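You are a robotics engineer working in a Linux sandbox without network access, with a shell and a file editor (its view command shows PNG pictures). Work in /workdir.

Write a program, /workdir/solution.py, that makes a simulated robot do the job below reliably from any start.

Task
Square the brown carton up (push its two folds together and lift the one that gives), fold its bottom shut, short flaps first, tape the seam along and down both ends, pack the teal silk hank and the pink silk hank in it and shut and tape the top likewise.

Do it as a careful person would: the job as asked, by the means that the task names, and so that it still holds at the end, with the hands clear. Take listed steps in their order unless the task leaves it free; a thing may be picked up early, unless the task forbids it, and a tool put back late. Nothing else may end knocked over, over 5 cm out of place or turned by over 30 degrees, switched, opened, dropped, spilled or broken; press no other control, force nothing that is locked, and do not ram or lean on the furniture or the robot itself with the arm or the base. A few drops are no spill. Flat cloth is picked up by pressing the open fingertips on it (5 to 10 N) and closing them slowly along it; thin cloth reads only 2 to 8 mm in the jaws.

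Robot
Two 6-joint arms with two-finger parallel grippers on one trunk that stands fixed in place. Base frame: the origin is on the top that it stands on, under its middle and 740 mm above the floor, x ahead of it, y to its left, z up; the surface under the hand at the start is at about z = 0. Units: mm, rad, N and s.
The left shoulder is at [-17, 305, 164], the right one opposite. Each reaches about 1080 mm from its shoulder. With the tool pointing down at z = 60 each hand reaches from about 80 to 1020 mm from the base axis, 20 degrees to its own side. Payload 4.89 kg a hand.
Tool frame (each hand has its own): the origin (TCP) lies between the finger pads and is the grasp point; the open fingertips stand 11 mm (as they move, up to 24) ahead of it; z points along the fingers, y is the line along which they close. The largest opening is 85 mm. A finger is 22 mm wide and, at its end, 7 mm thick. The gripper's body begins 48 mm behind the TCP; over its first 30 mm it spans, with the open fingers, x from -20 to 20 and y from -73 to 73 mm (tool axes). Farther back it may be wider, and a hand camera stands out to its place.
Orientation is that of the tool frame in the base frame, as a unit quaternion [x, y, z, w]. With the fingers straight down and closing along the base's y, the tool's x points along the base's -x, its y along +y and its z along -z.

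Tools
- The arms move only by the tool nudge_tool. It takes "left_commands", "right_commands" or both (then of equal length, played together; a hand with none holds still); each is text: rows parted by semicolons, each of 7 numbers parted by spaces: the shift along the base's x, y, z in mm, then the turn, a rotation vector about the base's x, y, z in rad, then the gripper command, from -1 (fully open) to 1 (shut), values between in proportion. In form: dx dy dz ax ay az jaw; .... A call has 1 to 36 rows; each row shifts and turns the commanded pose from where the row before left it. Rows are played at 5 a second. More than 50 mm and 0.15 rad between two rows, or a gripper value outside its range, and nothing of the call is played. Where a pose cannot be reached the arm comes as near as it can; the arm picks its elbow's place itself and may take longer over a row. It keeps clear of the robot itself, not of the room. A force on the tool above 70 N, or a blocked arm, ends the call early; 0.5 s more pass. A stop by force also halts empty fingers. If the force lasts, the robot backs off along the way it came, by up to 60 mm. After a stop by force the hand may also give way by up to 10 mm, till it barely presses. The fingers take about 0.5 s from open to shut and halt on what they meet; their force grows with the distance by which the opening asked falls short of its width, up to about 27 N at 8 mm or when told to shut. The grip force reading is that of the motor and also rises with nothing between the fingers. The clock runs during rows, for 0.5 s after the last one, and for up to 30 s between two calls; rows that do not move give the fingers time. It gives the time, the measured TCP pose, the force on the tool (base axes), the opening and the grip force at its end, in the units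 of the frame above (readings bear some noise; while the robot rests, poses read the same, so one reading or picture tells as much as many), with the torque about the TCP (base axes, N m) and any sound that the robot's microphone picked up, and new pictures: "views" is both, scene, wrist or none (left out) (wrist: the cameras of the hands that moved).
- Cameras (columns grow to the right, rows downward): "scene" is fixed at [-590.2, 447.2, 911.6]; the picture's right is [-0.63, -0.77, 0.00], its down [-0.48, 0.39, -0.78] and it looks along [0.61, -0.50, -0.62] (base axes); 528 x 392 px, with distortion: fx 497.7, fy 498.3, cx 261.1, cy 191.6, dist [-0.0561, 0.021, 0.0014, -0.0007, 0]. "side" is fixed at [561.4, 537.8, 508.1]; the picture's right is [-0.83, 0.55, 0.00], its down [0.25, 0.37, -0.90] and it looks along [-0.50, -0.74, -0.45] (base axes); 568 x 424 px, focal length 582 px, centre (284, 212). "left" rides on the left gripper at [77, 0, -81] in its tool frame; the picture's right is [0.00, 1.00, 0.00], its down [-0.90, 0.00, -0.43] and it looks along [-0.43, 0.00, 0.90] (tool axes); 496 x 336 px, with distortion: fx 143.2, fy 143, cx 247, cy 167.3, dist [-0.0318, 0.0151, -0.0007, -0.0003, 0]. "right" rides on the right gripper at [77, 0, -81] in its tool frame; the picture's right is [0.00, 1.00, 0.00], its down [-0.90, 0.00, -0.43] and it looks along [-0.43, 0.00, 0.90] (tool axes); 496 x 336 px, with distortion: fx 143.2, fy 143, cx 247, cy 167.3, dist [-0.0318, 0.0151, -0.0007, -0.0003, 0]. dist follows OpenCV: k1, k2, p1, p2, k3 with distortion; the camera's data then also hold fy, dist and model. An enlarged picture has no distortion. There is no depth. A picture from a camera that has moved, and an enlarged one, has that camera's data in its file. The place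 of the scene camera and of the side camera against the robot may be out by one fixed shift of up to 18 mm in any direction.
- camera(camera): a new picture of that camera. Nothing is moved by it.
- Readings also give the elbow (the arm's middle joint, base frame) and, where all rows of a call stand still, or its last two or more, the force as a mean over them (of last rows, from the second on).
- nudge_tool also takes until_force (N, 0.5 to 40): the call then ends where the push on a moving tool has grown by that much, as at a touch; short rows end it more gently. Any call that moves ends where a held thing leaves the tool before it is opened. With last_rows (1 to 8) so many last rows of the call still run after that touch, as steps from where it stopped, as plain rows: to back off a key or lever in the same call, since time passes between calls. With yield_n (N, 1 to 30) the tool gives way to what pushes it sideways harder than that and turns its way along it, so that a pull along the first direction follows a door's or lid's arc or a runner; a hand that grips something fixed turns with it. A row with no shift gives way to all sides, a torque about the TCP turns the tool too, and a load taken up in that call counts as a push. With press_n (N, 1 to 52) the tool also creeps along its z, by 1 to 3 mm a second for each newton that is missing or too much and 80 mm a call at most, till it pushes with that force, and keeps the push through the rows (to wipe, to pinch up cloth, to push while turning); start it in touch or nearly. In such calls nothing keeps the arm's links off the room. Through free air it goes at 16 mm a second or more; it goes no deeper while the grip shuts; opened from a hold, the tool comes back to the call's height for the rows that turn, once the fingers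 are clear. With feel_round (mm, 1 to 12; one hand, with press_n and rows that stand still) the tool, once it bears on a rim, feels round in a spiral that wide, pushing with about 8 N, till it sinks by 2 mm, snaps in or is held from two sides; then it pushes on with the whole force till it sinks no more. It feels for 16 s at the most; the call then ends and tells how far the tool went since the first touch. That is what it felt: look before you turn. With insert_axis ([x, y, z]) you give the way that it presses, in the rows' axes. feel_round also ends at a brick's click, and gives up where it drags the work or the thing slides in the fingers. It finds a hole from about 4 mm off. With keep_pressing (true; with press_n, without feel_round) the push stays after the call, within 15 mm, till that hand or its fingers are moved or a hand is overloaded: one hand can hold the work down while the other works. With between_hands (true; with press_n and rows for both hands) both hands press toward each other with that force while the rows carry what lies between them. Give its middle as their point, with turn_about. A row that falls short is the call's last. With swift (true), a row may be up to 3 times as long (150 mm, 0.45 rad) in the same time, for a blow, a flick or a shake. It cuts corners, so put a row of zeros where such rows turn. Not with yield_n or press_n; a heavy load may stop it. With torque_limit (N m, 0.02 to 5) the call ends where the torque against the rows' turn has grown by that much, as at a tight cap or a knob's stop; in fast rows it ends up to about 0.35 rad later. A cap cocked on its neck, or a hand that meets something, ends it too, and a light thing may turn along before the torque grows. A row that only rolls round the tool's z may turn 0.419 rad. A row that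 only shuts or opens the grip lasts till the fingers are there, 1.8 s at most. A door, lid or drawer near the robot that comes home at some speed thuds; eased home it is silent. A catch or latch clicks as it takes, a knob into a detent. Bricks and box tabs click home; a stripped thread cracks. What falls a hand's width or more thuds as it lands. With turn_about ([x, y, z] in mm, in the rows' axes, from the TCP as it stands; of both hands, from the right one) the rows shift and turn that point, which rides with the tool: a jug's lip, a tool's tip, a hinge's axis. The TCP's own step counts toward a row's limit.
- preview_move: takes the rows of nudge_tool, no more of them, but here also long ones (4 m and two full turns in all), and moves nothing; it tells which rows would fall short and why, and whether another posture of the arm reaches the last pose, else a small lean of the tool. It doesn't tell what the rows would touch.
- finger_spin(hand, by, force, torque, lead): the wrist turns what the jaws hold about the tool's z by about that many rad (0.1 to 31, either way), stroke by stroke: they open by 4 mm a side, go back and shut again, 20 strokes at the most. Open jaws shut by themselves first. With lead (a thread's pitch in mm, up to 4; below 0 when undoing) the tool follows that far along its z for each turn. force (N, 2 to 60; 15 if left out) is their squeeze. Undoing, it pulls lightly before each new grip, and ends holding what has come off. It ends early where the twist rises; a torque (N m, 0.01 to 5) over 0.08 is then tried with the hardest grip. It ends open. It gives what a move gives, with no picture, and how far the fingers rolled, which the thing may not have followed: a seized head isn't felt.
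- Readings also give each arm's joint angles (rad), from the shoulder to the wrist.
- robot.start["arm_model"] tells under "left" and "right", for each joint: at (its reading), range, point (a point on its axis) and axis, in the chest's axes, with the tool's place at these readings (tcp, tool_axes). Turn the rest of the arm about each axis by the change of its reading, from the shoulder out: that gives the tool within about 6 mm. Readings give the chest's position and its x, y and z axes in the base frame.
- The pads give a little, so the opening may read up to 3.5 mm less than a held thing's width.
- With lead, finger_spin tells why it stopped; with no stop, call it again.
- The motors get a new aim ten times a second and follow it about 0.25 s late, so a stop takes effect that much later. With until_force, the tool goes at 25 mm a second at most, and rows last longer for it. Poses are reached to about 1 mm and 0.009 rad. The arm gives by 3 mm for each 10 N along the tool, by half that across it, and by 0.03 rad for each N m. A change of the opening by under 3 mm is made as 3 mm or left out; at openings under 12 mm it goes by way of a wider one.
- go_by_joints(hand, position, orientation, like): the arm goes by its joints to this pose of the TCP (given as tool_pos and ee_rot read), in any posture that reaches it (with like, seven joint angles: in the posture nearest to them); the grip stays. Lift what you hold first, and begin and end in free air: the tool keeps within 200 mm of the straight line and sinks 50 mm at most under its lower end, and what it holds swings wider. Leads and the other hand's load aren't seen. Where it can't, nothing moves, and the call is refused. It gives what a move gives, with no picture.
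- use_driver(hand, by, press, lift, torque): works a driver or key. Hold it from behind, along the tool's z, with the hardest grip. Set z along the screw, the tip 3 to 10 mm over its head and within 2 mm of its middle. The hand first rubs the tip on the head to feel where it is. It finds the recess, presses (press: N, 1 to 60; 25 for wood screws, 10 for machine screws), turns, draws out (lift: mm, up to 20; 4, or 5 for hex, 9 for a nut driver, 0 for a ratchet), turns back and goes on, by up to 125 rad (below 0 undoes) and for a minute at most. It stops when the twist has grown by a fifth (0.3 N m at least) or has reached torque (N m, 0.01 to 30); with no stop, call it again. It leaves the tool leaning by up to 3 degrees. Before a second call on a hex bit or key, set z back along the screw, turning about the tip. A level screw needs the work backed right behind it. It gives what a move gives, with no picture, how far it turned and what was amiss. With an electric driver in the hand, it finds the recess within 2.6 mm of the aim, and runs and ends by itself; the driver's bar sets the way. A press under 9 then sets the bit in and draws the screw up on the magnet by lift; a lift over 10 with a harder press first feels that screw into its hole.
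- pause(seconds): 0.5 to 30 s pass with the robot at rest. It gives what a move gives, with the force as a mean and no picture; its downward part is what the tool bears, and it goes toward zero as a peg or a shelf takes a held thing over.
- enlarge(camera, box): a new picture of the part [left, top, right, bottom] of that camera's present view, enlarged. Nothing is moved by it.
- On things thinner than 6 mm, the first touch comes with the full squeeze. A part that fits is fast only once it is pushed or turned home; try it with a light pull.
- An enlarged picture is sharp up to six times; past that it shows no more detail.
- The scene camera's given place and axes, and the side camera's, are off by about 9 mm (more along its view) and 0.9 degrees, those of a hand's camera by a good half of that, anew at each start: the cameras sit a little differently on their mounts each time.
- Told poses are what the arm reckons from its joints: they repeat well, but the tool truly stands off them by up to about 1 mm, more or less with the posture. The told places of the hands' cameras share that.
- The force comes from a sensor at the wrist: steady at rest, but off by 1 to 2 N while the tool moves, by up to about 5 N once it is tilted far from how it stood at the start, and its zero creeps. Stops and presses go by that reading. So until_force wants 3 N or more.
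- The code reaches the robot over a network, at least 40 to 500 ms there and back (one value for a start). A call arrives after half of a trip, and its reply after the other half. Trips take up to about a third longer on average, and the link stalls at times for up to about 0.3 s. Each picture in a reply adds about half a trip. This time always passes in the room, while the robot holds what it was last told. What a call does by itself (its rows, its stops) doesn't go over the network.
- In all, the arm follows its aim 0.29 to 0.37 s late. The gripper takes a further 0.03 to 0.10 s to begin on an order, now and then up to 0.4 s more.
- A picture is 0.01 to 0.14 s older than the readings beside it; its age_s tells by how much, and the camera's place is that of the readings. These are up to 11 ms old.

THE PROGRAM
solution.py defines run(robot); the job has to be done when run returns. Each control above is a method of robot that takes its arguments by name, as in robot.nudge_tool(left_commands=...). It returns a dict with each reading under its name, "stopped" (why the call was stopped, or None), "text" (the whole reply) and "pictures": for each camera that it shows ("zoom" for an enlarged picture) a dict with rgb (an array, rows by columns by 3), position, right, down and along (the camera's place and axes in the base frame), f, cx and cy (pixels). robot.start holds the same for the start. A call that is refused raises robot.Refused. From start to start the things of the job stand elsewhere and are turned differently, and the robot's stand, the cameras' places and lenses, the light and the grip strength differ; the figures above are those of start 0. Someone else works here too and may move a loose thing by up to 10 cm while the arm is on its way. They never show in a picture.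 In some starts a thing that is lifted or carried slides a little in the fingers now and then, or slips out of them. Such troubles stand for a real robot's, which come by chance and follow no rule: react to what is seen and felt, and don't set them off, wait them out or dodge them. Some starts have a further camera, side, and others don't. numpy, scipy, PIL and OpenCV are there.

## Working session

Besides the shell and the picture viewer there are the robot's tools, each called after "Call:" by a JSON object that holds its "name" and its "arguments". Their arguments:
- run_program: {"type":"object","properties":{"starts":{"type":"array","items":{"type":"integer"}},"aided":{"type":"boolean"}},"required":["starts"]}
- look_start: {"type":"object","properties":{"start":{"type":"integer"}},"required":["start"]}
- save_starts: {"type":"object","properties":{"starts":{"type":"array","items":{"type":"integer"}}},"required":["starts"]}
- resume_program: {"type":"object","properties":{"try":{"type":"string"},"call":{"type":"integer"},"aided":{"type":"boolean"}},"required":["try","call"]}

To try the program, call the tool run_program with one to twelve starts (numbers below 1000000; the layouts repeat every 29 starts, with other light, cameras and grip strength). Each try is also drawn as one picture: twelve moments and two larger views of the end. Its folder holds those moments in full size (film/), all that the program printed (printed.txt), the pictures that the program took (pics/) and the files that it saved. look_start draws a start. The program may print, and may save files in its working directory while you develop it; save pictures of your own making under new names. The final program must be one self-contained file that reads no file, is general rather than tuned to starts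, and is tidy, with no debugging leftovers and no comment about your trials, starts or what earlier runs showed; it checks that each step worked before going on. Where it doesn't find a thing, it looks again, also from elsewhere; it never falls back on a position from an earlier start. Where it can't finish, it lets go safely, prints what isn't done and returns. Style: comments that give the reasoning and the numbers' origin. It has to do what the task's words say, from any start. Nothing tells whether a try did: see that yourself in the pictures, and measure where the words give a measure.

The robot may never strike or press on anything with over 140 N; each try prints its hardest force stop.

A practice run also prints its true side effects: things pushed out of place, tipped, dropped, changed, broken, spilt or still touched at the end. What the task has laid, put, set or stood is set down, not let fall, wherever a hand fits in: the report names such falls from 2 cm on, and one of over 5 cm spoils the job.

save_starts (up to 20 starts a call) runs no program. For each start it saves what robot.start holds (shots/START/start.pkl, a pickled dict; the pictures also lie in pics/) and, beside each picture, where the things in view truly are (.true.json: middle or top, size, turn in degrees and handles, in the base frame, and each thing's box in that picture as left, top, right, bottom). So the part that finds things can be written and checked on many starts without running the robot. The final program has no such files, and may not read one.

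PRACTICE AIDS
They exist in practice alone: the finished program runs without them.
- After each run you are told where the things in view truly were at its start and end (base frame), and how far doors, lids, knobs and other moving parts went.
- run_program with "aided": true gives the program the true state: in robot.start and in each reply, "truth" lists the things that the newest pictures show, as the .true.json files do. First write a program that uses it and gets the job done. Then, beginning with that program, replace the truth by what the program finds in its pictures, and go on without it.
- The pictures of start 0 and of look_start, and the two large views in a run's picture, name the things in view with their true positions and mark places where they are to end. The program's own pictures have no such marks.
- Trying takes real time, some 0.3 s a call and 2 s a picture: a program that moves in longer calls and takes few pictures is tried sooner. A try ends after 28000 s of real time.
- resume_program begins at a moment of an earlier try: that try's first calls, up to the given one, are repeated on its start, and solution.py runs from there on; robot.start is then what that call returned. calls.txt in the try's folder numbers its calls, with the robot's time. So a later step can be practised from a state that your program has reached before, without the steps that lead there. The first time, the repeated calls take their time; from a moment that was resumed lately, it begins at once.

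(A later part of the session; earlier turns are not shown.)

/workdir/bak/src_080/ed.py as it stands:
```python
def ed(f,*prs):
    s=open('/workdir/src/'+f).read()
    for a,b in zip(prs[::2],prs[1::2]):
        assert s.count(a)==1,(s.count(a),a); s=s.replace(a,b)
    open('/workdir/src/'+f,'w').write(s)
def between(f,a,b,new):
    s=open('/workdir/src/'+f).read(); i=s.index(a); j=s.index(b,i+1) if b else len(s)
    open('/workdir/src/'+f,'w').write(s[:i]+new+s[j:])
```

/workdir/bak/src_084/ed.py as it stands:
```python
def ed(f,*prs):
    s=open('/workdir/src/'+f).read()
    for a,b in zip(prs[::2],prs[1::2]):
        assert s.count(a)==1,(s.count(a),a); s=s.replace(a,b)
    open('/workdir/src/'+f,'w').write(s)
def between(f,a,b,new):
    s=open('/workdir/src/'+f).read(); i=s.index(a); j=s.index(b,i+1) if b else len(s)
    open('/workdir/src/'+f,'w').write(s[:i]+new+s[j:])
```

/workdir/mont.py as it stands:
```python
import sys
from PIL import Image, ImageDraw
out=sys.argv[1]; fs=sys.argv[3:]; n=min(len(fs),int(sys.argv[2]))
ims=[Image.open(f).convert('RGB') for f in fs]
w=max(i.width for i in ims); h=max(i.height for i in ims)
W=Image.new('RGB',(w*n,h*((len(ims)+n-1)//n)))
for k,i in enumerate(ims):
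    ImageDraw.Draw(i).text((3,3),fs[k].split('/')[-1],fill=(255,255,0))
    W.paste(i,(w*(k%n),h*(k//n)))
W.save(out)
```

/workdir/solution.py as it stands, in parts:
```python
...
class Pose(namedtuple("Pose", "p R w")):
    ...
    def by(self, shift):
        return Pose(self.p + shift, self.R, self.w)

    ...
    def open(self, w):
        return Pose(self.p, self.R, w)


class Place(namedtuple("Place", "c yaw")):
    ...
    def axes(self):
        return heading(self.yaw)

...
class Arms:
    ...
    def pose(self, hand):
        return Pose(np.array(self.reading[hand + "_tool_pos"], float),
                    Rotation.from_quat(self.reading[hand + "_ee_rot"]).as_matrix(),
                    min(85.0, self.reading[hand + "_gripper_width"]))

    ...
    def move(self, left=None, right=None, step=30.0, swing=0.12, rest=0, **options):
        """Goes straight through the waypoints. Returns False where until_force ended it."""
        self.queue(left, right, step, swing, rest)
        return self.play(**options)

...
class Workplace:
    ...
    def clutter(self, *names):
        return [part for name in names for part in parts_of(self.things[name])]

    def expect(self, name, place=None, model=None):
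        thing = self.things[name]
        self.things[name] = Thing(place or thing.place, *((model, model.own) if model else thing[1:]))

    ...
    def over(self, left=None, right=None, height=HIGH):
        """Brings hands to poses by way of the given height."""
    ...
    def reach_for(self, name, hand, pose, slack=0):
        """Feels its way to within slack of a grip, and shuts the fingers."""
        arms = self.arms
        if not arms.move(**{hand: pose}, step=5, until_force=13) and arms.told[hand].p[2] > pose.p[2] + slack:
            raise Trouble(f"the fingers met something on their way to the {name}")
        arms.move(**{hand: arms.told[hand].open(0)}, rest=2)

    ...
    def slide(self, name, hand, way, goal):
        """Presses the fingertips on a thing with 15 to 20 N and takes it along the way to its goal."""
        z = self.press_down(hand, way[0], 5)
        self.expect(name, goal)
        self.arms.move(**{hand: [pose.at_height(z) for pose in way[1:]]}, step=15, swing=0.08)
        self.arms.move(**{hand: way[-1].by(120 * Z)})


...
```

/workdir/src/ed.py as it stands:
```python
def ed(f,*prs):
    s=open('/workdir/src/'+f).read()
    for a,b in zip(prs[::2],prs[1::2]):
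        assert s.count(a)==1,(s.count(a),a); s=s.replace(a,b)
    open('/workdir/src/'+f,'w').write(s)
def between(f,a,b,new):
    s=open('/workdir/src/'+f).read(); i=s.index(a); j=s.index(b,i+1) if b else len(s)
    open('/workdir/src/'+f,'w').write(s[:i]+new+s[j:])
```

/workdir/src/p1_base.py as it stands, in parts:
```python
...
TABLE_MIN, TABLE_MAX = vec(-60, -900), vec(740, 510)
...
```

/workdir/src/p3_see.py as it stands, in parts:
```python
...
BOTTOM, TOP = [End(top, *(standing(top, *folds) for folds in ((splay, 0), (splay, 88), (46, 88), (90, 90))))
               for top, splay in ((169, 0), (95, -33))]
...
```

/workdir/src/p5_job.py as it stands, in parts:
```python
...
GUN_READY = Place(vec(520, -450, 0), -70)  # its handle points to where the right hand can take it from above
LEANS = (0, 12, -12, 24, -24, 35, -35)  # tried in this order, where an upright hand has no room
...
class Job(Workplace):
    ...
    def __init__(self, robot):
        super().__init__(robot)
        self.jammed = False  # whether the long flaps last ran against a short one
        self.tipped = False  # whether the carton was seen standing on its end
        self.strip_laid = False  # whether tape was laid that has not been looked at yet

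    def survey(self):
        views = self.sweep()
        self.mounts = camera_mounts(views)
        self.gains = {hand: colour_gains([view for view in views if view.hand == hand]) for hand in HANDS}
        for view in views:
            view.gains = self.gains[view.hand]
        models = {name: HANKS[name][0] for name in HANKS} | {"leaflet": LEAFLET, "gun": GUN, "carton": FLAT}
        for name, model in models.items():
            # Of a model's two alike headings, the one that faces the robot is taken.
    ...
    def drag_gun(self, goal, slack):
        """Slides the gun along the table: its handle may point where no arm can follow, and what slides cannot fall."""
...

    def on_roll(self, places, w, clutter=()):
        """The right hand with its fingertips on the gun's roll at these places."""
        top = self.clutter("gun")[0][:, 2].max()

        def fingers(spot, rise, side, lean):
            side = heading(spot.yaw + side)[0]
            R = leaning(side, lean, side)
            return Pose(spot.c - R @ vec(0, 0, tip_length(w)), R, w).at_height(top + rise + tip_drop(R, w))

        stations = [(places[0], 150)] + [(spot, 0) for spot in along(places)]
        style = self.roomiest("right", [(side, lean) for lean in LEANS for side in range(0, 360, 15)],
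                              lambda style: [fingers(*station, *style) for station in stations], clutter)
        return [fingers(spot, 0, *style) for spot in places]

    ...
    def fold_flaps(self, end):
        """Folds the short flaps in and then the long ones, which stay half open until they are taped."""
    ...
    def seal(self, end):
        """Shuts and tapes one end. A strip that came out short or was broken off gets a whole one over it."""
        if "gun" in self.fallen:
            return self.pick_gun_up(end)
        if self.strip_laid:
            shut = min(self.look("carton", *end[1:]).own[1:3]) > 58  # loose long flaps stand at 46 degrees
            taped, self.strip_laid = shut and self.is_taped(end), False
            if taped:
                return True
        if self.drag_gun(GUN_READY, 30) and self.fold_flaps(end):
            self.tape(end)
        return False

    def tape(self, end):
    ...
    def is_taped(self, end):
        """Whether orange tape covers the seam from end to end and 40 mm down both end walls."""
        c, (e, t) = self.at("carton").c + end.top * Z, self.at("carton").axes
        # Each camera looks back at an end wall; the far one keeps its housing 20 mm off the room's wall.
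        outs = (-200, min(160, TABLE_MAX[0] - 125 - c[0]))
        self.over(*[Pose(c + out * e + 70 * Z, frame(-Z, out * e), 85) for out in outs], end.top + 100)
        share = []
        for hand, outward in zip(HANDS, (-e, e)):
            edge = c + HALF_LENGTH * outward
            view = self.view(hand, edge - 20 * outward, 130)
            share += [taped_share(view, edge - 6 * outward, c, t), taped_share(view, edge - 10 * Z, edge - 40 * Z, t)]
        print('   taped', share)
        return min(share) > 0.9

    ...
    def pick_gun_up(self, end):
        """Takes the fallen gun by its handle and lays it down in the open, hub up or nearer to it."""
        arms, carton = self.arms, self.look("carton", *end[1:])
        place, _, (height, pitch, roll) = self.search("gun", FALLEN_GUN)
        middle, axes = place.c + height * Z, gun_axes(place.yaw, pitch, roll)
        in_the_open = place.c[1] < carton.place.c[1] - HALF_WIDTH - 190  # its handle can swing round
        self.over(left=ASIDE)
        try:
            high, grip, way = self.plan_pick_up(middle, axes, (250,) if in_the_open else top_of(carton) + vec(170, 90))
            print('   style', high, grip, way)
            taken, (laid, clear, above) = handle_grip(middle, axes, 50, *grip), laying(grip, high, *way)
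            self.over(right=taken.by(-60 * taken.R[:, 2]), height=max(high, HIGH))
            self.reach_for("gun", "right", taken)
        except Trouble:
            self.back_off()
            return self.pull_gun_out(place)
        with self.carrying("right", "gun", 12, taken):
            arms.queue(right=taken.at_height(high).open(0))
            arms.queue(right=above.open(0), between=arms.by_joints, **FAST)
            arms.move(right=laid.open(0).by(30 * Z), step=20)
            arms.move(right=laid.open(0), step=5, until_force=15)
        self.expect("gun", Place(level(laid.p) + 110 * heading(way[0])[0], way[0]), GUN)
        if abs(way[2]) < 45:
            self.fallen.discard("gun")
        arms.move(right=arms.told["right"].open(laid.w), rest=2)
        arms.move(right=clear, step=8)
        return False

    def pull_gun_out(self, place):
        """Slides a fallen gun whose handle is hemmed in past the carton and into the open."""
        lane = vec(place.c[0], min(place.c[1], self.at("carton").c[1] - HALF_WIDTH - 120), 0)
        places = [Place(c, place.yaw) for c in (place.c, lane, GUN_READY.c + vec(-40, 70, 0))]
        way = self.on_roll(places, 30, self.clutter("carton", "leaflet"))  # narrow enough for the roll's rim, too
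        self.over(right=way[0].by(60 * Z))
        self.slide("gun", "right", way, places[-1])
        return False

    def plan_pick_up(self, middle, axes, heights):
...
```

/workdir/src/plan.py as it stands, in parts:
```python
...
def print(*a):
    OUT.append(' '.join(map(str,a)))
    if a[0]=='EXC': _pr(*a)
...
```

View /tmp/m.png

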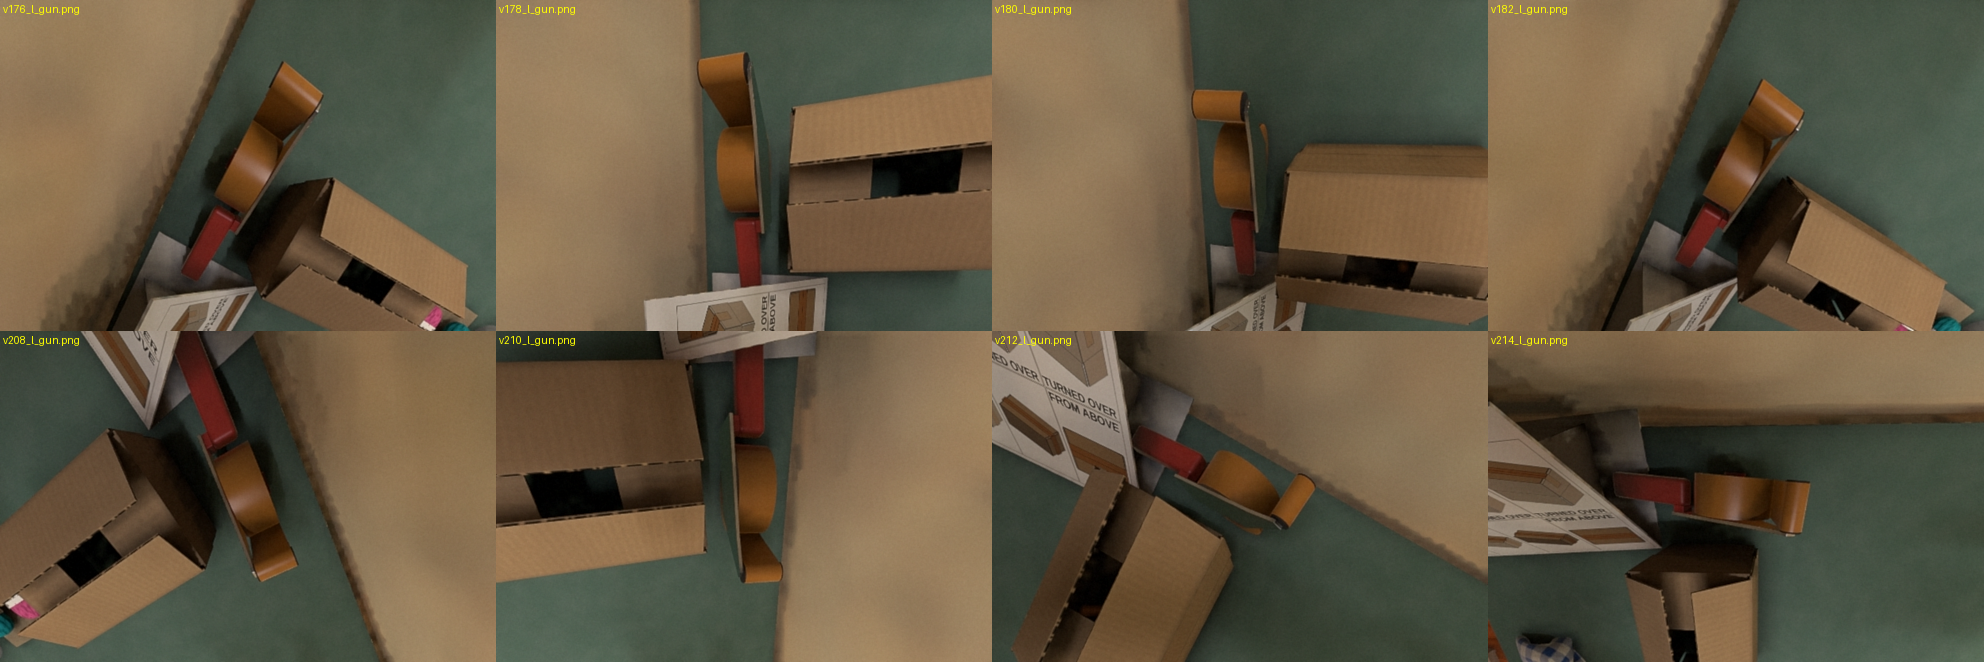

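```bash
cd /workdir/src; grep -h 'FALLEN' ../runs/083_start1004/log.txt | cut -c1-110; cat > /tmp/e1.py <<'E'
exec(open('ed.py').read())
ed('p5_job.py','''    def on_roll(self, places, w, clutter=()):
        """The right hand with its fingertips on the gun's roll at these places."""
        top = self.clutter("gun")[0][:, 2].max()
''','''    def on_roll(self, places, w, clutter=(), astride=False):
        """The right hand at these places, with its fingertips on the gun's roll or astride its rim."""
        top = self.clutter("gun")[0][:, 2].max() - 30 * astride
        sides = range(0, 360, 180 if astride else 15)
''')
ed('p5_job.py','''for lean in LEANS for side in range(0, 360, 15)],''','''for lean in LEANS for side in sides],''')
ed('p5_job.py','''            return self.pull_gun_out(place)
''','''            return self.pull_gun_out(place, on_rim=abs(axes[2, 2]) < 0.3)
''')
ed('p5_job.py','''    def pull_gun_out(self, place):''','''    def pull_gun_out(self, place, on_rim):''')
ed('p5_job.py','''        way = self.on_roll(places, 30, self.clutter("carton", "leaflet"))  # narrow enough for the roll's rim, too
        self.over(right=way[0].by(60 * Z))
        self.slide("gun", "right", way, places[-1])
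        return False
''','''        way = self.on_roll(places, 75 if on_rim else 30, self.clutter("carton", "leaflet"), on_rim)
        self.over(right=way[0].by(60 * Z))
        if on_rim:  # it would only rock under the fingertips, so they pinch it
            self.reach_for("gun", "right", way[0], 10)
            self.expect("gun", places[-1])
            self.arms.move(right=[pose.open(0).by(5 * Z) for pose in way], step=15)
            self.arms.move(right=way[-1], rest=2)
            self.arms.move(right=way[-1].by(120 * Z))
        else:
            self.slide("gun", "right", way, places[-1])
        return False
''')
E
python3 /tmp/e1.py; ./mk 084_start1024 163; echo "STOP=5" >> ../solution.py
```

```text
  look#310  FALLEN_GUN [657, -62, -104, 31, -4, -179] err[1.7, -2.4, 0.6, 1.3, -0.8, 1.1] s0.66/0.65 d1.0 
  look#318  FALLEN_GUN [657, -61, -104, 32, -4, 178] err[1.8, -1.6, 0.6, 2.2, -0.7, -1.7] s0.66/0.64 d0.4 
  look#338  FALLEN_GUN [485, -372, -103, 30, -3, 179] err[1.1, -1.0, 0.2, 0.8, 0.6, -2.2] s0.66/0.66 d0.9 
  look#346  FALLEN_GUN [484, -371, -103, 31, -3, 177] err[0.2, -0.6, 0.2, 2.1, 1.0, -4.2] s0.65/0.64 d0.4 
  look#368  FALLEN_GUN [552, -435, 58, 28, 0, -4] err[-2.3, -1.1, 0.6, -1.4, -0.4, -3.8] s0.94/0.91 d0.8 
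  look#376  FALLEN_GUN [553, -435, 57, 29, 0, -2] err[-1.6, -0.4, 0.5, -0.4, -0.1, -2.2] s0.94/0.90 d0.3 
```

Call:
{"name": "resume_program", "arguments": {"try": "084_start1024", "call": 163, "aided": true}}

```text
start 1024: the program ran to its end; ended at 1956 s after 656 calls; force stops 0; side effects: none; picture: runs/086_start1024/film.png
truly, at the start (base frame, mm): brown carton middle [120.0, -212.0, 2.0], turned -107.0 degrees; teal silk hank middle [118.0, 52.0, 27.0], turned 88.0 degrees; brown carton inside top [82.0, -200.0, 79.0], turned -107.0 degrees; pink silk hank middle [204.0, 50.0, 27.0], turned 88.0 degrees; carton leaflet middle [468.0, -205.0, 133.0], turned -85.0 degrees; red tape gun middle [254.0, -590.0, 29.0], turned 18.0 degrees; brown carton left top flap middle [206.0, -202.0, 8.0], turned to 0.0 degrees (shut 90.0, open 0.0); brown carton front top flap middle [200.0, -237.0, 2.0], turned to 0.0 degrees (shut 90.0, open 0.0); order board middle [161.0, 51.0, 3.0], turned -2.0 degrees; brown carton left wall middle [130.0, -178.0, 8.0], turned to 2.0 degrees (shut 90.0, open 0.0)
truly, at the end (base frame, mm): brown carton middle [471.0, -71.0, 122.0], turned 3.0 degrees; teal silk hank middle [118.0, 52.0, 27.0], turned 88.0 degrees; brown carton inside top [468.0, 6.0, 161.0], turned 3.0 degrees; pink silk hank middle [204.0, 50.0, 27.0], turned 88.0 degrees; brown carton back bottom flap middle [471.0, 44.0, 167.0], turned to 90.3 degrees (shut 90.0, open 0.0); brown carton back wall middle [469.0, 83.0, 122.0], turned to 92.0 degrees (shut 90.0, open 0.0); red tape gun middle [499.0, -421.0, 29.0], turned -70.0 degrees; brown carton left bottom flap middle [397.0, 1.0, 163.0], turned to 90.0 degrees (shut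 90.0, open 0.0); brown carton left wall middle [358.0, 1.0, 122.0], turned to 88.0 degrees (shut 90.0, open 0.0); brown carton right bottom flap middle [544.0, 10.0, 163.0], turned to 90.0 degrees (shut 90.0, open 0.0); carton leaflet middle [634.0, 331.0, 133.0], turned -88.0 degrees; brown carton front bottom flap middle [469.0, -33.0, 167.0], turned to 90.3 degrees (shut 90.0, open 0.0); brown carton back top flap middle [469.0, 82.0, 38.0], turned to 1.2 degrees (shut 90.0, open 0.0); brown carton right wall middle [582.0, 11.0, 122.0], turned to 88.0 degrees (shut 90.0, open 0.0); brown carton left top flap middle [359.0, 1.0, 42.0], turned to 0.2 degrees (shut 90.0, open 0.0)
truly, parts that move: brown carton left top flap turns from 90 (shut) to 0 (open) degrees: 0 at the start, 0 to 0.3 on the way, 0.2 at the end; brown carton front top flap turns from 90 (shut) to 0 (open) degrees: 0 at the start, 0 to 2.1 on the way, 1 at the end; brown carton left wall turns from 90 (shut) to 0 (open) degrees: 2 at the start, 2 to 88.8 on the way, 88 at the end; brown carton front bottom flap turns from 90 (shut) to 0 (open) degrees: 58.3 at the start, 52.8 to 90.3 on the way, 90.3 at the end; brown carton back bottom flap turns from 90 (shut) to 0 (open) degrees: 59.6 at the start, 52.9 to 90.3 on the way, 90.3 at the end; brown carton left bottom flap turns from 90 (shut) to 0 (open) degrees: 88.3 at the start, 88 to 90 on the way, 90 at the end; brown carton right bottom flap turns from 90 (shut) to 0 (open) degrees: 88.8 at the start, 88.6 to 90 on the way, 90 at the end; brown carton back wall turns from 90 (shut) to 0 (open) degrees: 91.2 at the start, 91.2 to 92.1 on the way, 92 at the end
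```

```bash
cd /workdir/runs; grep -v '^ *$' 086_start1024/printed.txt | cut -c1-200 | head -20; grep -v 'pick_gun_up:1[78][90][0-9] l.*w8[345] r' 086_start1024/log.txt | cut -c1-150 | head -44
```

```text
4:seal#163
  look#174  FALLEN_GUN [639, -39, -91, 50, -20, -92] err[-1.2, -5.5, -0.1, -3.9, 0.1, -2.2] s0.82/0.73 d1.4 
   style 385.84423802035485 (1, 0, 0, -20, 1) (-250, 0, -30)
  look#214  FALLEN_GUN [478, -378, -94, 58, -22, -90] err[-2.2, 0.5, -0.6, 4.2, -0.9, -0.2] s0.81/0.71 d0.3 
   style 250 (1, 0, -18, 0, 1) (-30, 0, -30)
    >>#220 attempt:1900/seal:1629/pick_gun_up:1816 row 23 (right hand): LEFTed ['heard: thud']
  TROUBLE#220 Dropped('the right hand lost what it held') [('seal', 1629), ('pick_gun_up', 1816)]
  look#233  FALLEN_GUN [436, -147, -180, 35, -2, 1] err[-1.1, -0.5, 0.7, 6.3, -1.9, 1.1] s0.96/0.92 d0.6 
   style 385.6307779389789 (0, 0, -18, 0, 1) (-70, 0, 0)
  grip#295 [-202.4   32.6    1.9   44.8]
  grip#299 [-202.1   32.4    1.3   44.7]
  grip#327 [-200.9   32.5    1.1   44.6]
  grip#331 [-201.2   32.2    1.4   44.2]
  grip#359 [-201.8   32.9    2.3   45.1]
  grip#363 [-201.1   32.3    1.6   45. ]
  TROUBLE#390 Dropped('the right hand lost what it held') [('seal', 1636), ('tape', 1682)]
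  look#403  FALLEN_GUN [689, -55, -69, 51, -21, -84] err[0.3, 0.9, -0.7, -2.7, -1.0, 6.0] s0.87/0.75 d1.2 
   style 358.1742693727832 (1, 30, 0, -20, 1) (-70, 0, -30)
  TROUBLE#417 Trouble('the right hand has no room to work') [('seal', 1629), ('pick_gun_up', 1812), ('pull_gun_out', 1829), ('on_roll', 1386)]
  look#430  FALLEN_GUN [691, -58, -69, 49, -19, -84] err[1.9, -1.4, -0.4, -4.9, 0.9, 5.7] s0.88/0.75 d1.3 
4:seal#163
  look#166  BOTTOM.long_in [455, 13, 2, 88, 52, 52, 79, 87] err[1.2, -1.2, 0.3] s0.91/0.82 d0.3 bbf=53 Fbf=53 lbf=88
  look#174  FALLEN_GUN [639, -39, -91, 50, -20, -92] err[-1.2, -5.5, -0.1, -3.9, 0.1, -2.2] s0.82/0.73 d1.4 
  look#182  FALLEN_GUN [639, -34, -91, 57, -22, -87] err[-1.4, -0.2, -0.8, 2.8, -2.3, 2.5] s0.78/0.67 d0.4 
#183 404.5 attempt:1900/seal:1629/pick_gun_up:1803 l[ 1.3  0.  -0.4] w83 
#184 409.0 attempt:1900/seal:1629/pick_gun_up:1808 r[-0.2 -0.3  0.3] w50 
#185 412.0 attempt:1900/seal:1629/pick_gun_up:1808 r[-2.  -0.1  3.7] w50 
#186 414.3 attempt:1900/seal:1629/pick_gun_up:1809 r[-2.9 -1.4  1.7] w50 row 8 (right hand): the force on the tool changed by as much as 
#187 415.7 seal:1629/pick_gun_up:1811/back_off:1880 l[ 0.9 -0.4 -0.5] w83 
#188 417.2 seal:1629/pick_gun_up:1811/back_off:1880 r[-0.6  0.2  0. ] w50 
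#189 420.3 :1629/pick_gun_up:1812/pull_gun_out:1830 r[0.8 0.4 2.1] w75 
#190 422.6 :1629/pick_gun_up:1812/pull_gun_out:1830 r[0.9 0.1 2.7] w75 
#191 425.9 :1629/pick_gun_up:1812/pull_gun_out:1832 r[1.1 0.3 2.1] w75 
#192 427.5 :1629/pick_gun_up:1812/pull_gun_out:1832 r[1.7 0.2 4.1] w55 
#193 434.2 :1629/pick_gun_up:1812/pull_gun_out:1834 r[ 0.8 -0.2 -2.3] w55 
#194 435.7 :1629/pick_gun_up:1812/pull_gun_out:1835 r[0.8 0.2 2.1] w76 
#195 437.3 :1629/pick_gun_up:1812/pull_gun_out:1836 r[ 0.7 -0.1  1.4] w76 
  look#198  BOTTOM.long_in [453, 13, 3, 88, 51, 53, 78, 88] err[0.5, -1.4, 1.0] s0.98/0.84 d0.3 bbf=53 Fbf=53 lbf=88
  look#206  FALLEN_GUN [478, -378, -94, 53, -20, -90] err[-2.1, 0.7, -0.7, -0.2, 0.2, -0.4] s0.86/0.76 d1.0 
  look#214  FALLEN_GUN [478, -378, -94, 58, -22, -90] err[-2.2, 0.5, -0.6, 4.2, -0.9, -0.2] s0.81/0.71 d0.3 
#215 477.6 attempt:1900/seal:1629/pick_gun_up:1803 l[ 0.5 -0.6  0.2] w83 
#216 480.3 attempt:1900/seal:1629/pick_gun_up:1808 r[ 1.  -0.2  2.2] w50 
#217 482.9 attempt:1900/seal:1629/pick_gun_up:1808 r[0.4 0.2 2. ] w50 
#218 486.2 attempt:1900/seal:1629/pick_gun_up:1809 r[ 0.7 -0.5  1.9] w50 
#219 487.9 attempt:1900/seal:1629/pick_gun_up:1809 r[0.8 0.  2.1] w40 
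#220 493.0 attempt:1900/seal:1629/pick_gun_up:1816 r[-0.8 -0.4 -1.6] w0 row 23 (right hand): LEFTed heard: thud
  TROUBLE#220 Dropped('the right hand lost what it held') [('seal', 1629), ('pick_gun_up', 1816)]
#221 494.5 attempt:1900/back_off:1880 l[ 0.8  0.  -0.1] w83 
#222 496.0 attempt:1900/back_off:1880 r[-0.9 -0.5 -2.1] w0 
  look#225  BOTTOM.long_in [453, 13, 3, 88, 52, 53, 88, 88] err[0.7, -1.3, 1.0] s0.80/0.73 d0.3 bbf=53 Fbf=53 lbf=88
  look#233  FALLEN_GUN [436, -147, -180, 35, -2, 1] err[-1.1, -0.5, 0.7, 6.3, -1.9, 1.1] s0.96/0.92 d0.6 
  look#241  FALLEN_GUN [436, -150, 180, 32, 0, 3] err[-1.4, -3.3, 0.8, 2.9, 0.5, 2.9] s0.90/0.86 d0.3 
#242 540.0 attempt:1900/seal:1629/pick_gun_up:1803 l[ 0.6 -0.5 -0.3] w83 
#243 542.8 attempt:1900/seal:1629/pick_gun_up:1808 r[-0.9 -0.8 -1.6] w50 
#244 545.9 attempt:1900/seal:1629/pick_gun_up:1808 r[-0.7 -0.5 -0.7] w50 
#245 549.1 attempt:1900/seal:1629/pick_gun_up:1809 r[-0.6 -0.2 -1.2] w50 
#246 551.0 attempt:1900/seal:1629/pick_gun_up:1809 r[-0.6 -1.7  2.9] w29 
#247 559.1 attempt:1900/seal:1629/pick_gun_up:1816 r[-0.3 -0.1 -4. ] w22 
#248 561.6 attempt:1900/seal:1629/pick_gun_up:1816 r[-0.4  0.  -0.1] w22 
#249 563.7 attempt:1900/seal:1629/pick_gun_up:1817 r[-0.3  0.4  0.8] w22 
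#250 565.4 attempt:1900/seal:1629/pick_gun_up:1821 r[-0.1 -0.5 -0.4] w55 
#251 568.2 attempt:1900/seal:1629/pick_gun_up:1822 r[-0.7 -0.6 -0.6] w55 
#252 572.2 attempt:1900/seal:1635/drag_gun:1365 l[ 0.6  0.4 -0.8] w83 r[-0.6  0.1 -0.3] w85 
#254 575.8 attempt:1900/seal:1635/drag_gun:1365 l[ 0.6 -0.4 -0.6] w83 r[1.6 0.2 1.8] w85 
```

```bash
cd /workdir/runs; grep -v '^ *$' 086_start1024/printed.txt | cut -c1-180 | sed -n '21,60p'; grep -E 'taped|vivid|wall |grip#|TROUBLE|look#.*BOTTOM' 086_start1024/log.txt | cut -c1-150 | sed -n '5,70p'; ls 086_start1024 | grep is_taped | grep png | tr '\n' ' '
```

```text
   style 356.6762875591926 (1, 30, 0, -20, 1) (-70, 0, -30)
  TROUBLE#444 Trouble('the right hand has no room to work') [('seal', 1629), ('pick_gun_up', 1812), ('pull_gun_out', 1829), ('on_roll', 1386)]
  look#457  FALLEN_GUN [689, -59, -69, 49, -19, -88] err[0.1, -2.7, -0.4, -5.4, 1.0, 2.0] s0.84/0.75 d1.2 
   style 359.7742199866566 (1, 30, 0, -20, 1) (-70, 0, -30)
  TROUBLE#471 Trouble('the right hand has no room to work') [('seal', 1629), ('pick_gun_up', 1812), ('pull_gun_out', 1829), ('on_roll', 1386)]
  look#484  FALLEN_GUN [689, -59, -69, 48, -19, -90] err[0.1, -2.6, -0.2, -6.2, 1.2, 0.2] s0.83/0.76 d1.1 
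   style 359.60470938722676 (1, 30, 0, -20, 1) (-70, 0, -30)
  grip#535 [-201.8   32.6    1.7   44.9]
  grip#539 [-201.9   32.6    1.6   44.7]
  grip#567 [-204.1   33.5    6.6   47.9]
  grip#571 [-204.    32.4    6.    48.2]
  grip#615 [-202.8   32.3    2.    45. ]
  grip#619 [-202.3   32.2    1.8   44.9]
  grip#647 [-201.2   33.     1.    44.8]
  grip#651 [-201.1   31.7    1.5   44.3]
  grip#679 [-202.6   32.4    1.8   45.3]
  grip#683 [-202.3   32.5    1.7   45. ]
  grip#711 [-201.3   32.6    1.4   44.5]
  grip#715 [-201.3   32.9    1.2   44.1]
  grip#743 [-201.2   32.8    1.9   45.3]
  grip#747 [-201.3   32.6    2.3   45.1]
  grip#775 [-205.8   32.8    1.    42.9]
  grip#779 [-206.1   32.5    1.1   42.6]
  grip#807 [-202.    32.4    2.1   44.9]
  grip#811 [-201.3   32.2    1.4   44.9]
Could not tape the bottom: it would not come right. Not done: tape the bottom, turn the carton over, pack the hanks, fold the top shut, tape the top
Not done: put the leaflet back, as the unfinished carton is in its way.
END 818 1956s lw=88
  look#271  BOTTOM.long_in [457, 24, -2, 88, 51, 52, 77, 88] err[0.8, -0.9, 1.0] s0.99/0.85 d0.3 bbf=53 Fbf=53 lbf=88
  look#287  BOTTOM.long_in [460, 3, 1, 87, 51, 51, 78, 88] err[0.7, -0.6, 1.0] s0.97/0.80 d0.3 bbf=53 Fbf=53 lw=88
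  grip#295 [-202.4   32.6    1.9   44.8]
   wall -117 5.1
  grip#299 [-202.1   32.4    1.3   44.7]
   wall 121 5.3
  look#308  BOTTOM.shut [460, 3, 1, 89, 77, 81, 80, 90] err[-2.0, -2.0, -0.4] s0.98/0.70 d0.2 lw=88
#309 705.5 attempt:1900/seal:1632/is_taped:1716 l[ 0.6 -0.8  0.3] w85 r[-0.8 -0.4 -0.1] w85 
#310 706.8 attempt:1900/seal:1632/is_taped:1716 l[ 0.8 -0.8 -0.3] w85 r[-0.1  0.   0.5] w85 
     vivid [0.31, 0.38, 0.38, 0.38, 0.29, -0.0]
     vivid [0.25, 0.25, 0.26, 0.27, 0.28, 0.29]
     vivid [0.2, 0.23, 0.27, 0.29, 0.31, 0.28]
     vivid [0.25, 0.21, 0.24, 0.21, 0.21, 0.22]
   taped [np.float64(0.8125), np.float64(1.0), np.float64(1.0), np.float64(1.0)]
  look#319  BOTTOM.shut [461, 4, 2, 88, 76, 81, 79, 89] err[-0.4, -1.2, 0.5] s0.97/0.79 d0.3 lw=88
  grip#327 [-200.9   32.5    1.1   44.6]
   wall -117 5.0
  grip#331 [-201.2   32.2    1.4   44.2]
   wall 121 5.4
  look#340  BOTTOM.shut [461, 4, 1, 89, 77, 81, 80, 90] err[-1.3, -1.2, 0.1] s0.97/0.69 d0.2 btf=2 lw=88
#341 788.4 attempt:1900/seal:1632/is_taped:1716 l[ 0.8  0.2 -0.2] w85 r[-0.2 -0.7  0.2] w85 
#342 789.9 attempt:1900/seal:1632/is_taped:1716 l[ 0.5  0.2 -0.5] w85 r[-0.5  0.3  0.2] w85 
     vivid [0.31, 0.38, 0.39, 0.39, 0.33, 0.01]
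     vivid [0.25, 0.26, 0.26, 0.27, 0.29, 0.3]
     vivid [0.2, 0.22, 0.27, 0.29, 0.3, 0.28]
     vivid [0.26, 0.25, 0.21, 0.23, 0.22, 0.22]
   taped [np.float64(0.875), np.float64(1.0), np.float64(1.0), np.float64(1.0)]
  look#351  BOTTOM.shut [463, 4, 2, 88, 76, 81, 79, 89] err[-0.0, -0.6, 0.9] s0.96/0.79 d0.3 btf=2 lw=88
  grip#359 [-201.8   32.9    2.3   45.1]
   wall -117 6.0
  grip#363 [-201.1   32.3    1.6   45. ]
   wall 121 5.5
  look#372  BOTTOM.shut [463, 3, 1, 89, 77, 81, 80, 90] err[-1.7, -1.6, 0.3] s0.98/0.72 d0.2 lw=88
#373 870.3 attempt:1900/seal:1632/is_taped:1716 l[ 0.5 -0.4 -0.3] w85 r[-0.2 -0.3  0.3] w85 
#374 871.5 attempt:1900/seal:1632/is_taped:1716 l[ 1.  -0.1 -0.1] w85 r[-0.5 -0.1  0.3] w85 
     vivid [0.33, 0.38, 0.38, 0.38, 0.35, -0.0]
     vivid [0.26, 0.26, 0.27, 0.27, 0.28, 0.29]
     vivid [0.19, 0.22, 0.26, 0.29, 0.3, 0.28]
     vivid [0.22, 0.23, 0.23, 0.22, 0.21, 0.21]
   taped [np.float64(0.875), np.float64(1.0), np.float64(1.0), np.float64(1.0)]
  look#383  BOTTOM.shut [464, 4, 2, 88, 76, 81, 79, 90] err[-0.6, -0.8, 1.3] s0.95/0.78 d0.3 lw=88
  TROUBLE#390 Dropped('the right hand lost what it held') [('seal', 1636), ('tape', 1682)]
  look#395  BOTTOM.shut [465, 4, 2, 88, 75, 75, 79, 90] err[1.0, -0.7, 0.4] s0.90/0.74 d0.3 lw=88
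  TROUBLE#417 Trouble('the right hand has no room to work') [('seal', 1629), ('pick_gun_up', 1812), ('pull_gun_out', 1829), ('on_roll', 1386)]
  look#422  BOTTOM.shut [457, 4, 3, 88, 77, 77, 90, 90] err[0.1, -0.5, 1.1] s0.96/0.78 d0.3 lw=88
  TROUBLE#444 Trouble('the right hand has no room to work') [('seal', 1629), ('pick_gun_up', 1812), ('pull_gun_out', 1829), ('on_roll', 1386)]
  look#449  BOTTOM.shut [457, 4, 3, 87, 74, 82, 90, 90] err[0.8, -0.4, 1.1] s0.94/0.79 d0.3 lw=88
  TROUBLE#471 Trouble('the right hand has no room to work') [('seal', 1629), ('pick_gun_up', 1812), ('pull_gun_out', 1829), ('on_roll', 1386)]
  look#476  BOTTOM.shut [457, 4, 3, 87, 74, 80, 90, 90] err[0.7, -0.5, 1.0] s0.95/0.80 d0.3 lw=88
  look#526  BOTTOM.shut [456, 4, 3, 87, 76, 80, 88, 89] err[-0.5, -0.5, 1.3] s0.95/0.78 d0.3 lw=88
  grip#535 [-201.8   32.6    1.7   44.9]
   wall -117 5.8
  grip#539 [-201.9   32.6    1.6   44.7]
   wall 121 5.6
  look#548  BOTTOM.shut [457, 3, 3, 89, 77, 81, 89, 90] err[-1.8, -1.9, -0.1] s0.97/0.68 d0.2 lw=88
#549 1276.8 attempt:1900/seal:1632/is_taped:1716 l[-0.2  0.4  0.1] w85 r[-0.8 -0.7  0.5] w85 
#550 1278.2 attempt:1900/seal:1632/is_taped:1716 l[-0.4  0.3  0.8] w85 r[-0.6  0.   0.7] w85 
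     vivid [0.31, 0.38, 0.38, 0.39, 0.33, 0.01]
     vivid [0.27, 0.27, 0.27, 0.29, 0.29, 0.3]
     vivid [0.18, 0.23, 0.27, 0.29, 0.29, 0.26]
     vivid [0.25, 0.24, 0.22, 0.22, 0.2, 0.19]
   taped [np.float64(0.875), np.float64(1.0), np.float64(1.0), np.float64(1.0)]
  look#559  BOTTOM.shut [459, 4, 4, 87, 76, 81, 91, 78] err[0.2, -1.2, 0.7] s0.96/0.78 d0.3 lw=88
  grip#567 [-204.1   33.5    6.6   47.9]
   wall -117 4.5
  grip#571 [-204.    32.4    6.    48.2]
v311_l_is_taped.png v312_r_is_taped.png v343_l_is_taped.png v344_r_is_taped.png v375_l_is_taped.png v376_r_is_taped.png v551_l_is_taped.png v552_r_is_taped.png v583_l_is_taped.png v584_r_is_taped.png v631_l_is_taped.png v632_r_is_taped.png v663_l_is_taped.png v664_r_is_taped.png v695_l_is_taped.png v696_r_is_taped.png v727_l_is_taped.png v728_r_is_taped.png v759_l_is_taped.png v760_r_is_taped.png v791_l_is_taped.png v792_r_is_taped.png 
```

```bash
cd /workdir/runs/086_start1024; python3 /workdir/mont.py /tmp/m.png 3 v311_l_is_taped.png v312_r_is_taped.png v307_l_carton.png v791_l_is_taped.png v792_r_is_taped.png v308_r_carton.png
```

```text
(no output)
```

View /tmp/m.png

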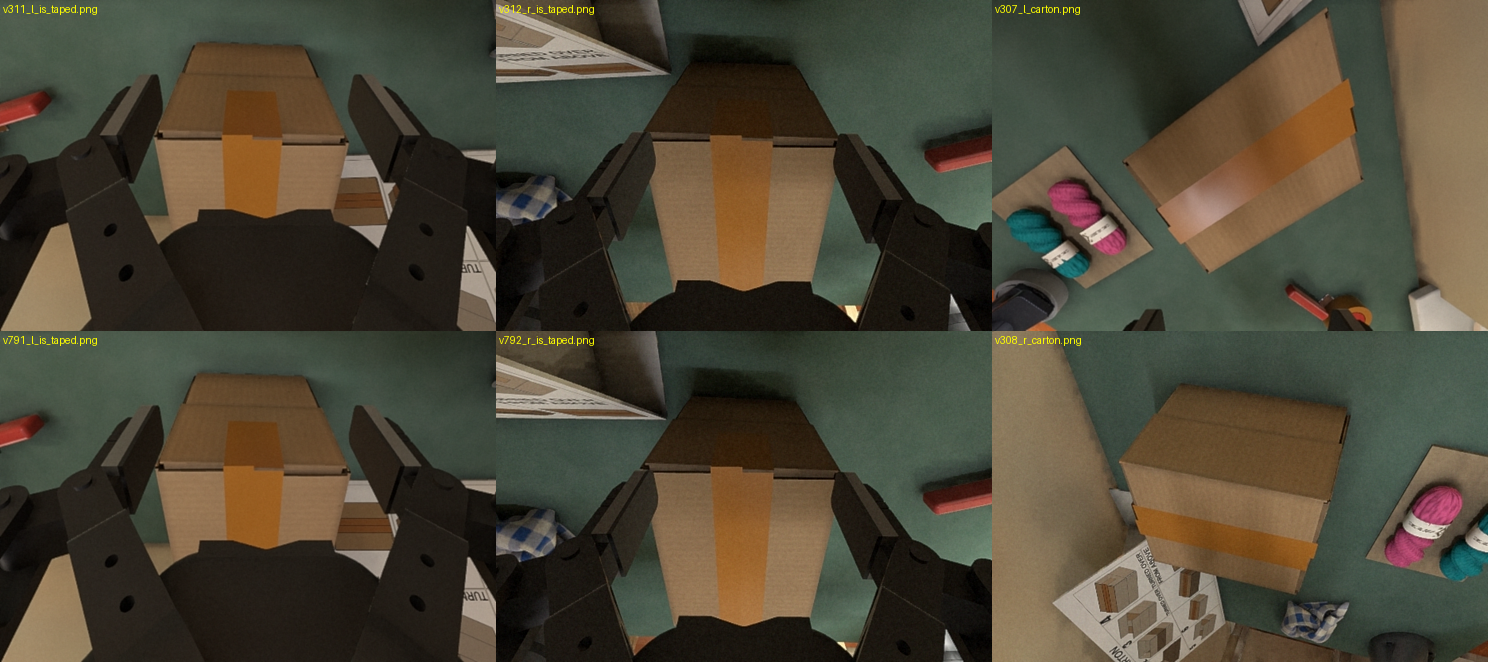

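```bash
cd /workdir/src; cat > /tmp/e1.py <<'E'
exec(open('ed.py').read())
ed('p5_job.py','''        # Each camera looks back at an end wall; the far one keeps its housing 20 mm off the room's wall.
        outs = (-200, min(160, TABLE_MAX[0] - 125 - c[0]))
''','''        # Each camera looks back at an end wall and, under its palm, about 60 mm past the seam's middle.
        # The far one keeps its housing 20 mm off the room's wall.
        outs = (-160, min(160, TABLE_MAX[0] - 125 - c[0]))
''')
ed('p5_job.py','''            taped, self.strip_laid = shut and self.is_taped(end), False
            if taped:
                return True
        if self.drag_gun(GUN_READY, 30) and self.fold_flaps(end):
            self.tape(end)
''','''            self.strip_laid = False
            if shut and self.is_taped(end):
                return True
            if shut and self.strips[end] == 3:  # more tape would not help, and a sheen can hide it
                print("Not confirmed: three strips hold the flaps shut, but none is seen whole.")
                return True
        if self.drag_gun(GUN_READY, 30) and self.fold_flaps(end):
            self.tape(end)
            self.strips[end] += 1
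''')
ed('p5_job.py','''has not been looked at yet
''','''has not been looked at yet
        self.strips = {BOTTOM: 0, TOP: 0}  # how many were laid without a mishap
''')
E
python3 /tmp/e1.py; ./mk; timeout 500 ./dr 3 2>&1 | tail -15 | cut -c1-200; ./mk 084_start1031 248
```

```text
2:open_carton#37
    !! ['wrapped', 'open_carton', 'square'] {'rightself': (7, array([ 438., -147.,  138.]))}
    !! ['wrapped', 'open_carton', 'square'] {'rightself': (7, array([ 435., -136.,  129.]))}
    !! ['wrapped', 'open_carton', 'square'] {'rightself': (7, array([ 433., -133.,  127.]))}
3:fold_flaps#110
4:seal#130
5:turn_over#179
6:pack#213
7:fold_flaps#259
8:seal#283
9:drag_gun#319
10:slide_carton_aside#336
11:slide_leaflet#353
END 371 692s 
dry done
```

Call:
{"name": "resume_program", "arguments": {"try": "084_start1031", "call": 248, "aided": true}}

```text
start 1031: the program ran to its end; ended at 573 s after 1 calls; force stops 0; side effects: none; picture: runs/087_start1031/film.png
truly, at the start (base frame, mm): brown carton middle [133.0, -177.0, 2.0], turned -93.0 degrees; teal silk hank middle [248.0, 129.0, 27.0], turned -75.0 degrees; brown carton inside top [94.0, -175.0, 79.0], turned -93.0 degrees; pink silk hank middle [165.0, 106.0, 27.0], turned -75.0 degrees; carton leaflet middle [454.0, -209.0, 133.0], turned -96.0 degrees; red tape gun middle [219.0, -596.0, 29.0], turned 11.0 degrees
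truly, at the end (base frame, mm): brown carton middle [464.0, -63.0, 47.0], turned 180.0 degrees; teal silk hank middle [502.0, 14.0, 28.0], turned -90.0 degrees; brown carton inside top [464.0, 14.0, 8.0], turned 180.0 degrees; pink silk hank middle [433.0, 16.0, 28.0], turned -90.0 degrees; brown carton right top flap middle [351.0, 14.0, 127.0], turned to 0.0 degrees (shut 90.0, open 0.0); brown carton back top flap middle [462.0, 111.0, 125.0], turned to -32.3 degrees (shut 90.0, open 0.0); brown carton front top flap middle [464.0, -84.0, 124.0], turned to -34.7 degrees (shut 90.0, open 0.0); brown carton left top flap middle [574.0, 14.0, 127.0], turned to 0.3 degrees (shut 90.0, open 0.0); brown carton right wall middle [351.0, 14.0, 47.0], turned to 89.2 degrees (shut 90.0, open 0.0); brown carton back wall middle [462.0, 91.0, 47.0], turned to 90.8 degrees (shut 90.0, open 0.0); brown carton right bottom flap middle [389.0, 15.0, 6.0], turned to 89.9 degrees (shut 90.0, open 0.0); brown carton left wall middle [575.0, 14.0, 47.0], turned to 89.2 degrees (shut 90.0, open 0.0); brown carton back bottom flap middle [462.0, 53.0, 2.0], turned to 90.1 degrees (shut 90.0, open 0.0); brown carton front bottom flap middle [464.0, -25.0, 2.0], turned to 90.2 degrees (shut 90.0, open 0.0); brown carton left bottom flap middle [536.0, 14.0, 6.0], turned to 89.9 degrees (shut 90.0, open 0.0); order board middle [206.0, 118.0, 3.0], turned -165.0 degrees
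truly, parts that move: brown carton back top flap turns from 90 (shut) to 0 (open) degrees: 0 at the start, -66.4 to 0.9 on the way, -32.3 at the end; brown carton right top flap turns from 90 (shut) to 0 (open) degrees: -0 at the start, -0 to -0 on the way, 0 at the end; brown carton back wall turns from 90 (shut) to 0 (open) degrees: 178 at the start, 45.1 to 178 on the way, 90.8 at the end; brown carton front top flap turns from 90 (shut) to 0 (open) degrees: 0 at the start, -70.5 to 1.6 on the way, -34.7 at the end; brown carton left top flap turns from 90 (shut) to 0 (open) degrees: 0 at the start, 0 to 0.4 on the way, 0.3 at the end; brown carton back bottom flap turns from 90 (shut) to 0 (open) degrees: 0 at the start, 0 to 90.3 on the way, 90.1 at the end; brown carton left wall turns from 90 (shut) to 0 (open) degrees: 2 at the start, 2 to 134.9 on the way, 89.2 at the end; brown carton front bottom flap turns from 90 (shut) to 0 (open) degrees: 0 at the start, 0 to 90.3 on the way, 90.2 at the end
```

```bash
cd /workdir/runs; grep -v '^ *$' 087_start1031/printed.txt | cut -c1-200 | head -20; grep -E 'hank|fold_short|taped|vivid' 087_start1031/log.txt | cut -c1-150 | head -50
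```

```text
6:pack#248
EXC PicklingError("Can't pickle <class '<run_path>.End'>: import of module '<run_path>' failed") [('attempt', 1906), ('_c', 2090), ('complete', 1893), ('wrapped', 2087), ('dump', 2046)] return _pickle
```

```bash
cd /workdir/src; grep -n 'strips' p5_job.py; sed -i 's/self.strips\[end\]/self.strips[end.top]/; s/self.strips = {BOTTOM: 0, TOP: 0}  # how many were laid without a mishap/self.strips = {BOTTOM.top: 0, TOP.top: 0}  # how many were laid on each end without a mishap/' p5_job.py; grep -n 'strips' p5_job.py; ./mk 084_start1031 248
```

```text
103:        self.strips = {BOTTOM: 0, TOP: 0}  # how many were laid without a mishap
412:            if shut and self.strips[end] == 3:  # more tape would not help, and a sheen can hide it
413:                print("Not confirmed: three strips hold the flaps shut, but none is seen whole.")
417:            self.strips[end] += 1
103:        self.strips = {BOTTOM.top: 0, TOP.top: 0}  # how many were laid on each end without a mishap
412:            if shut and self.strips[end.top] == 3:  # more tape would not help, and a sheen can hide it
413:                print("Not confirmed: three strips hold the flaps shut, but none is seen whole.")
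417:            self.strips[end.top] += 1
```

Call:
{"name": "resume_program", "arguments": {"try": "084_start1031", "call": 248, "aided": true}}

```text
start 1031: the program ran to its end; ended at 930 s after 163 calls; force stops 0; side effects: none; picture: runs/088_start1031/film.png
truly, at the start (base frame, mm): brown carton middle [133.0, -177.0, 2.0], turned -93.0 degrees; teal silk hank middle [248.0, 129.0, 27.0], turned -75.0 degrees; brown carton inside top [94.0, -175.0, 79.0], turned -93.0 degrees; pink silk hank middle [165.0, 106.0, 27.0], turned -75.0 degrees; carton leaflet middle [454.0, -209.0, 133.0], turned -96.0 degrees; red tape gun middle [219.0, -596.0, 29.0], turned 11.0 degrees
truly, at the end (base frame, mm): brown carton middle [215.0, -204.0, 47.0], turned -179.0 degrees; teal silk hank middle [239.0, -127.0, 27.0], turned -89.0 degrees; pink silk hank middle [183.0, -125.0, 28.0], turned -89.0 degrees; carton leaflet middle [457.0, -212.0, 133.0], turned -96.0 degrees; blue towel middle [291.0, 369.0, 22.0], its own corners [[232.0, 279.0, 9.0], [267.0, 335.0, 1.0], [323.0, 449.0, 1.0], [225.0, 340.0, 1.0]], 18% lying open; brown carton left top flap middle [287.0, -127.0, 89.0], turned to 90.0 degrees (shut 90.0, open 0.0); order board middle [206.0, 118.0, 3.0], turned -165.0 degrees
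truly, parts that move: brown carton right top flap turns from 90 (shut) to 0 (open) degrees: 0 at the start, 0 to 163.5 on the way, 90 at the end; brown carton back top flap turns from 90 (shut) to 0 (open) degrees: -32.3 at the start, -32.3 to 90.3 on the way, 90.3 at the end; brown carton front top flap turns from 90 (shut) to 0 (open) degrees: -34.7 at the start, -34.7 to 90.3 on the way, 90.3 at the end; brown carton left top flap turns from 90 (shut) to 0 (open) degrees: 0.3 at the start, 0.3 to 154.9 on the way, 90 at the end; brown carton right wall turns from 90 (shut) to 0 (open) degrees: 89.2 at the start, 89.2 to 89.3 on the way, 89.3 at the end; brown carton back wall turns from 90 (shut) to 0 (open) degrees: 90.8 at the start, 90.7 to 90.8 on the way, 90.7 at the end; brown carton right bottom flap turns from 90 (shut) to 0 (open) degrees: 89.9 at the start, 89.7 to 89.9 on the way, 89.7 at the end; brown carton left wall turns from 90 (shut) to 0 (open) degrees: 89.2 at the start, 89.2 to 89.3 on the way, 89.3 at the end
```

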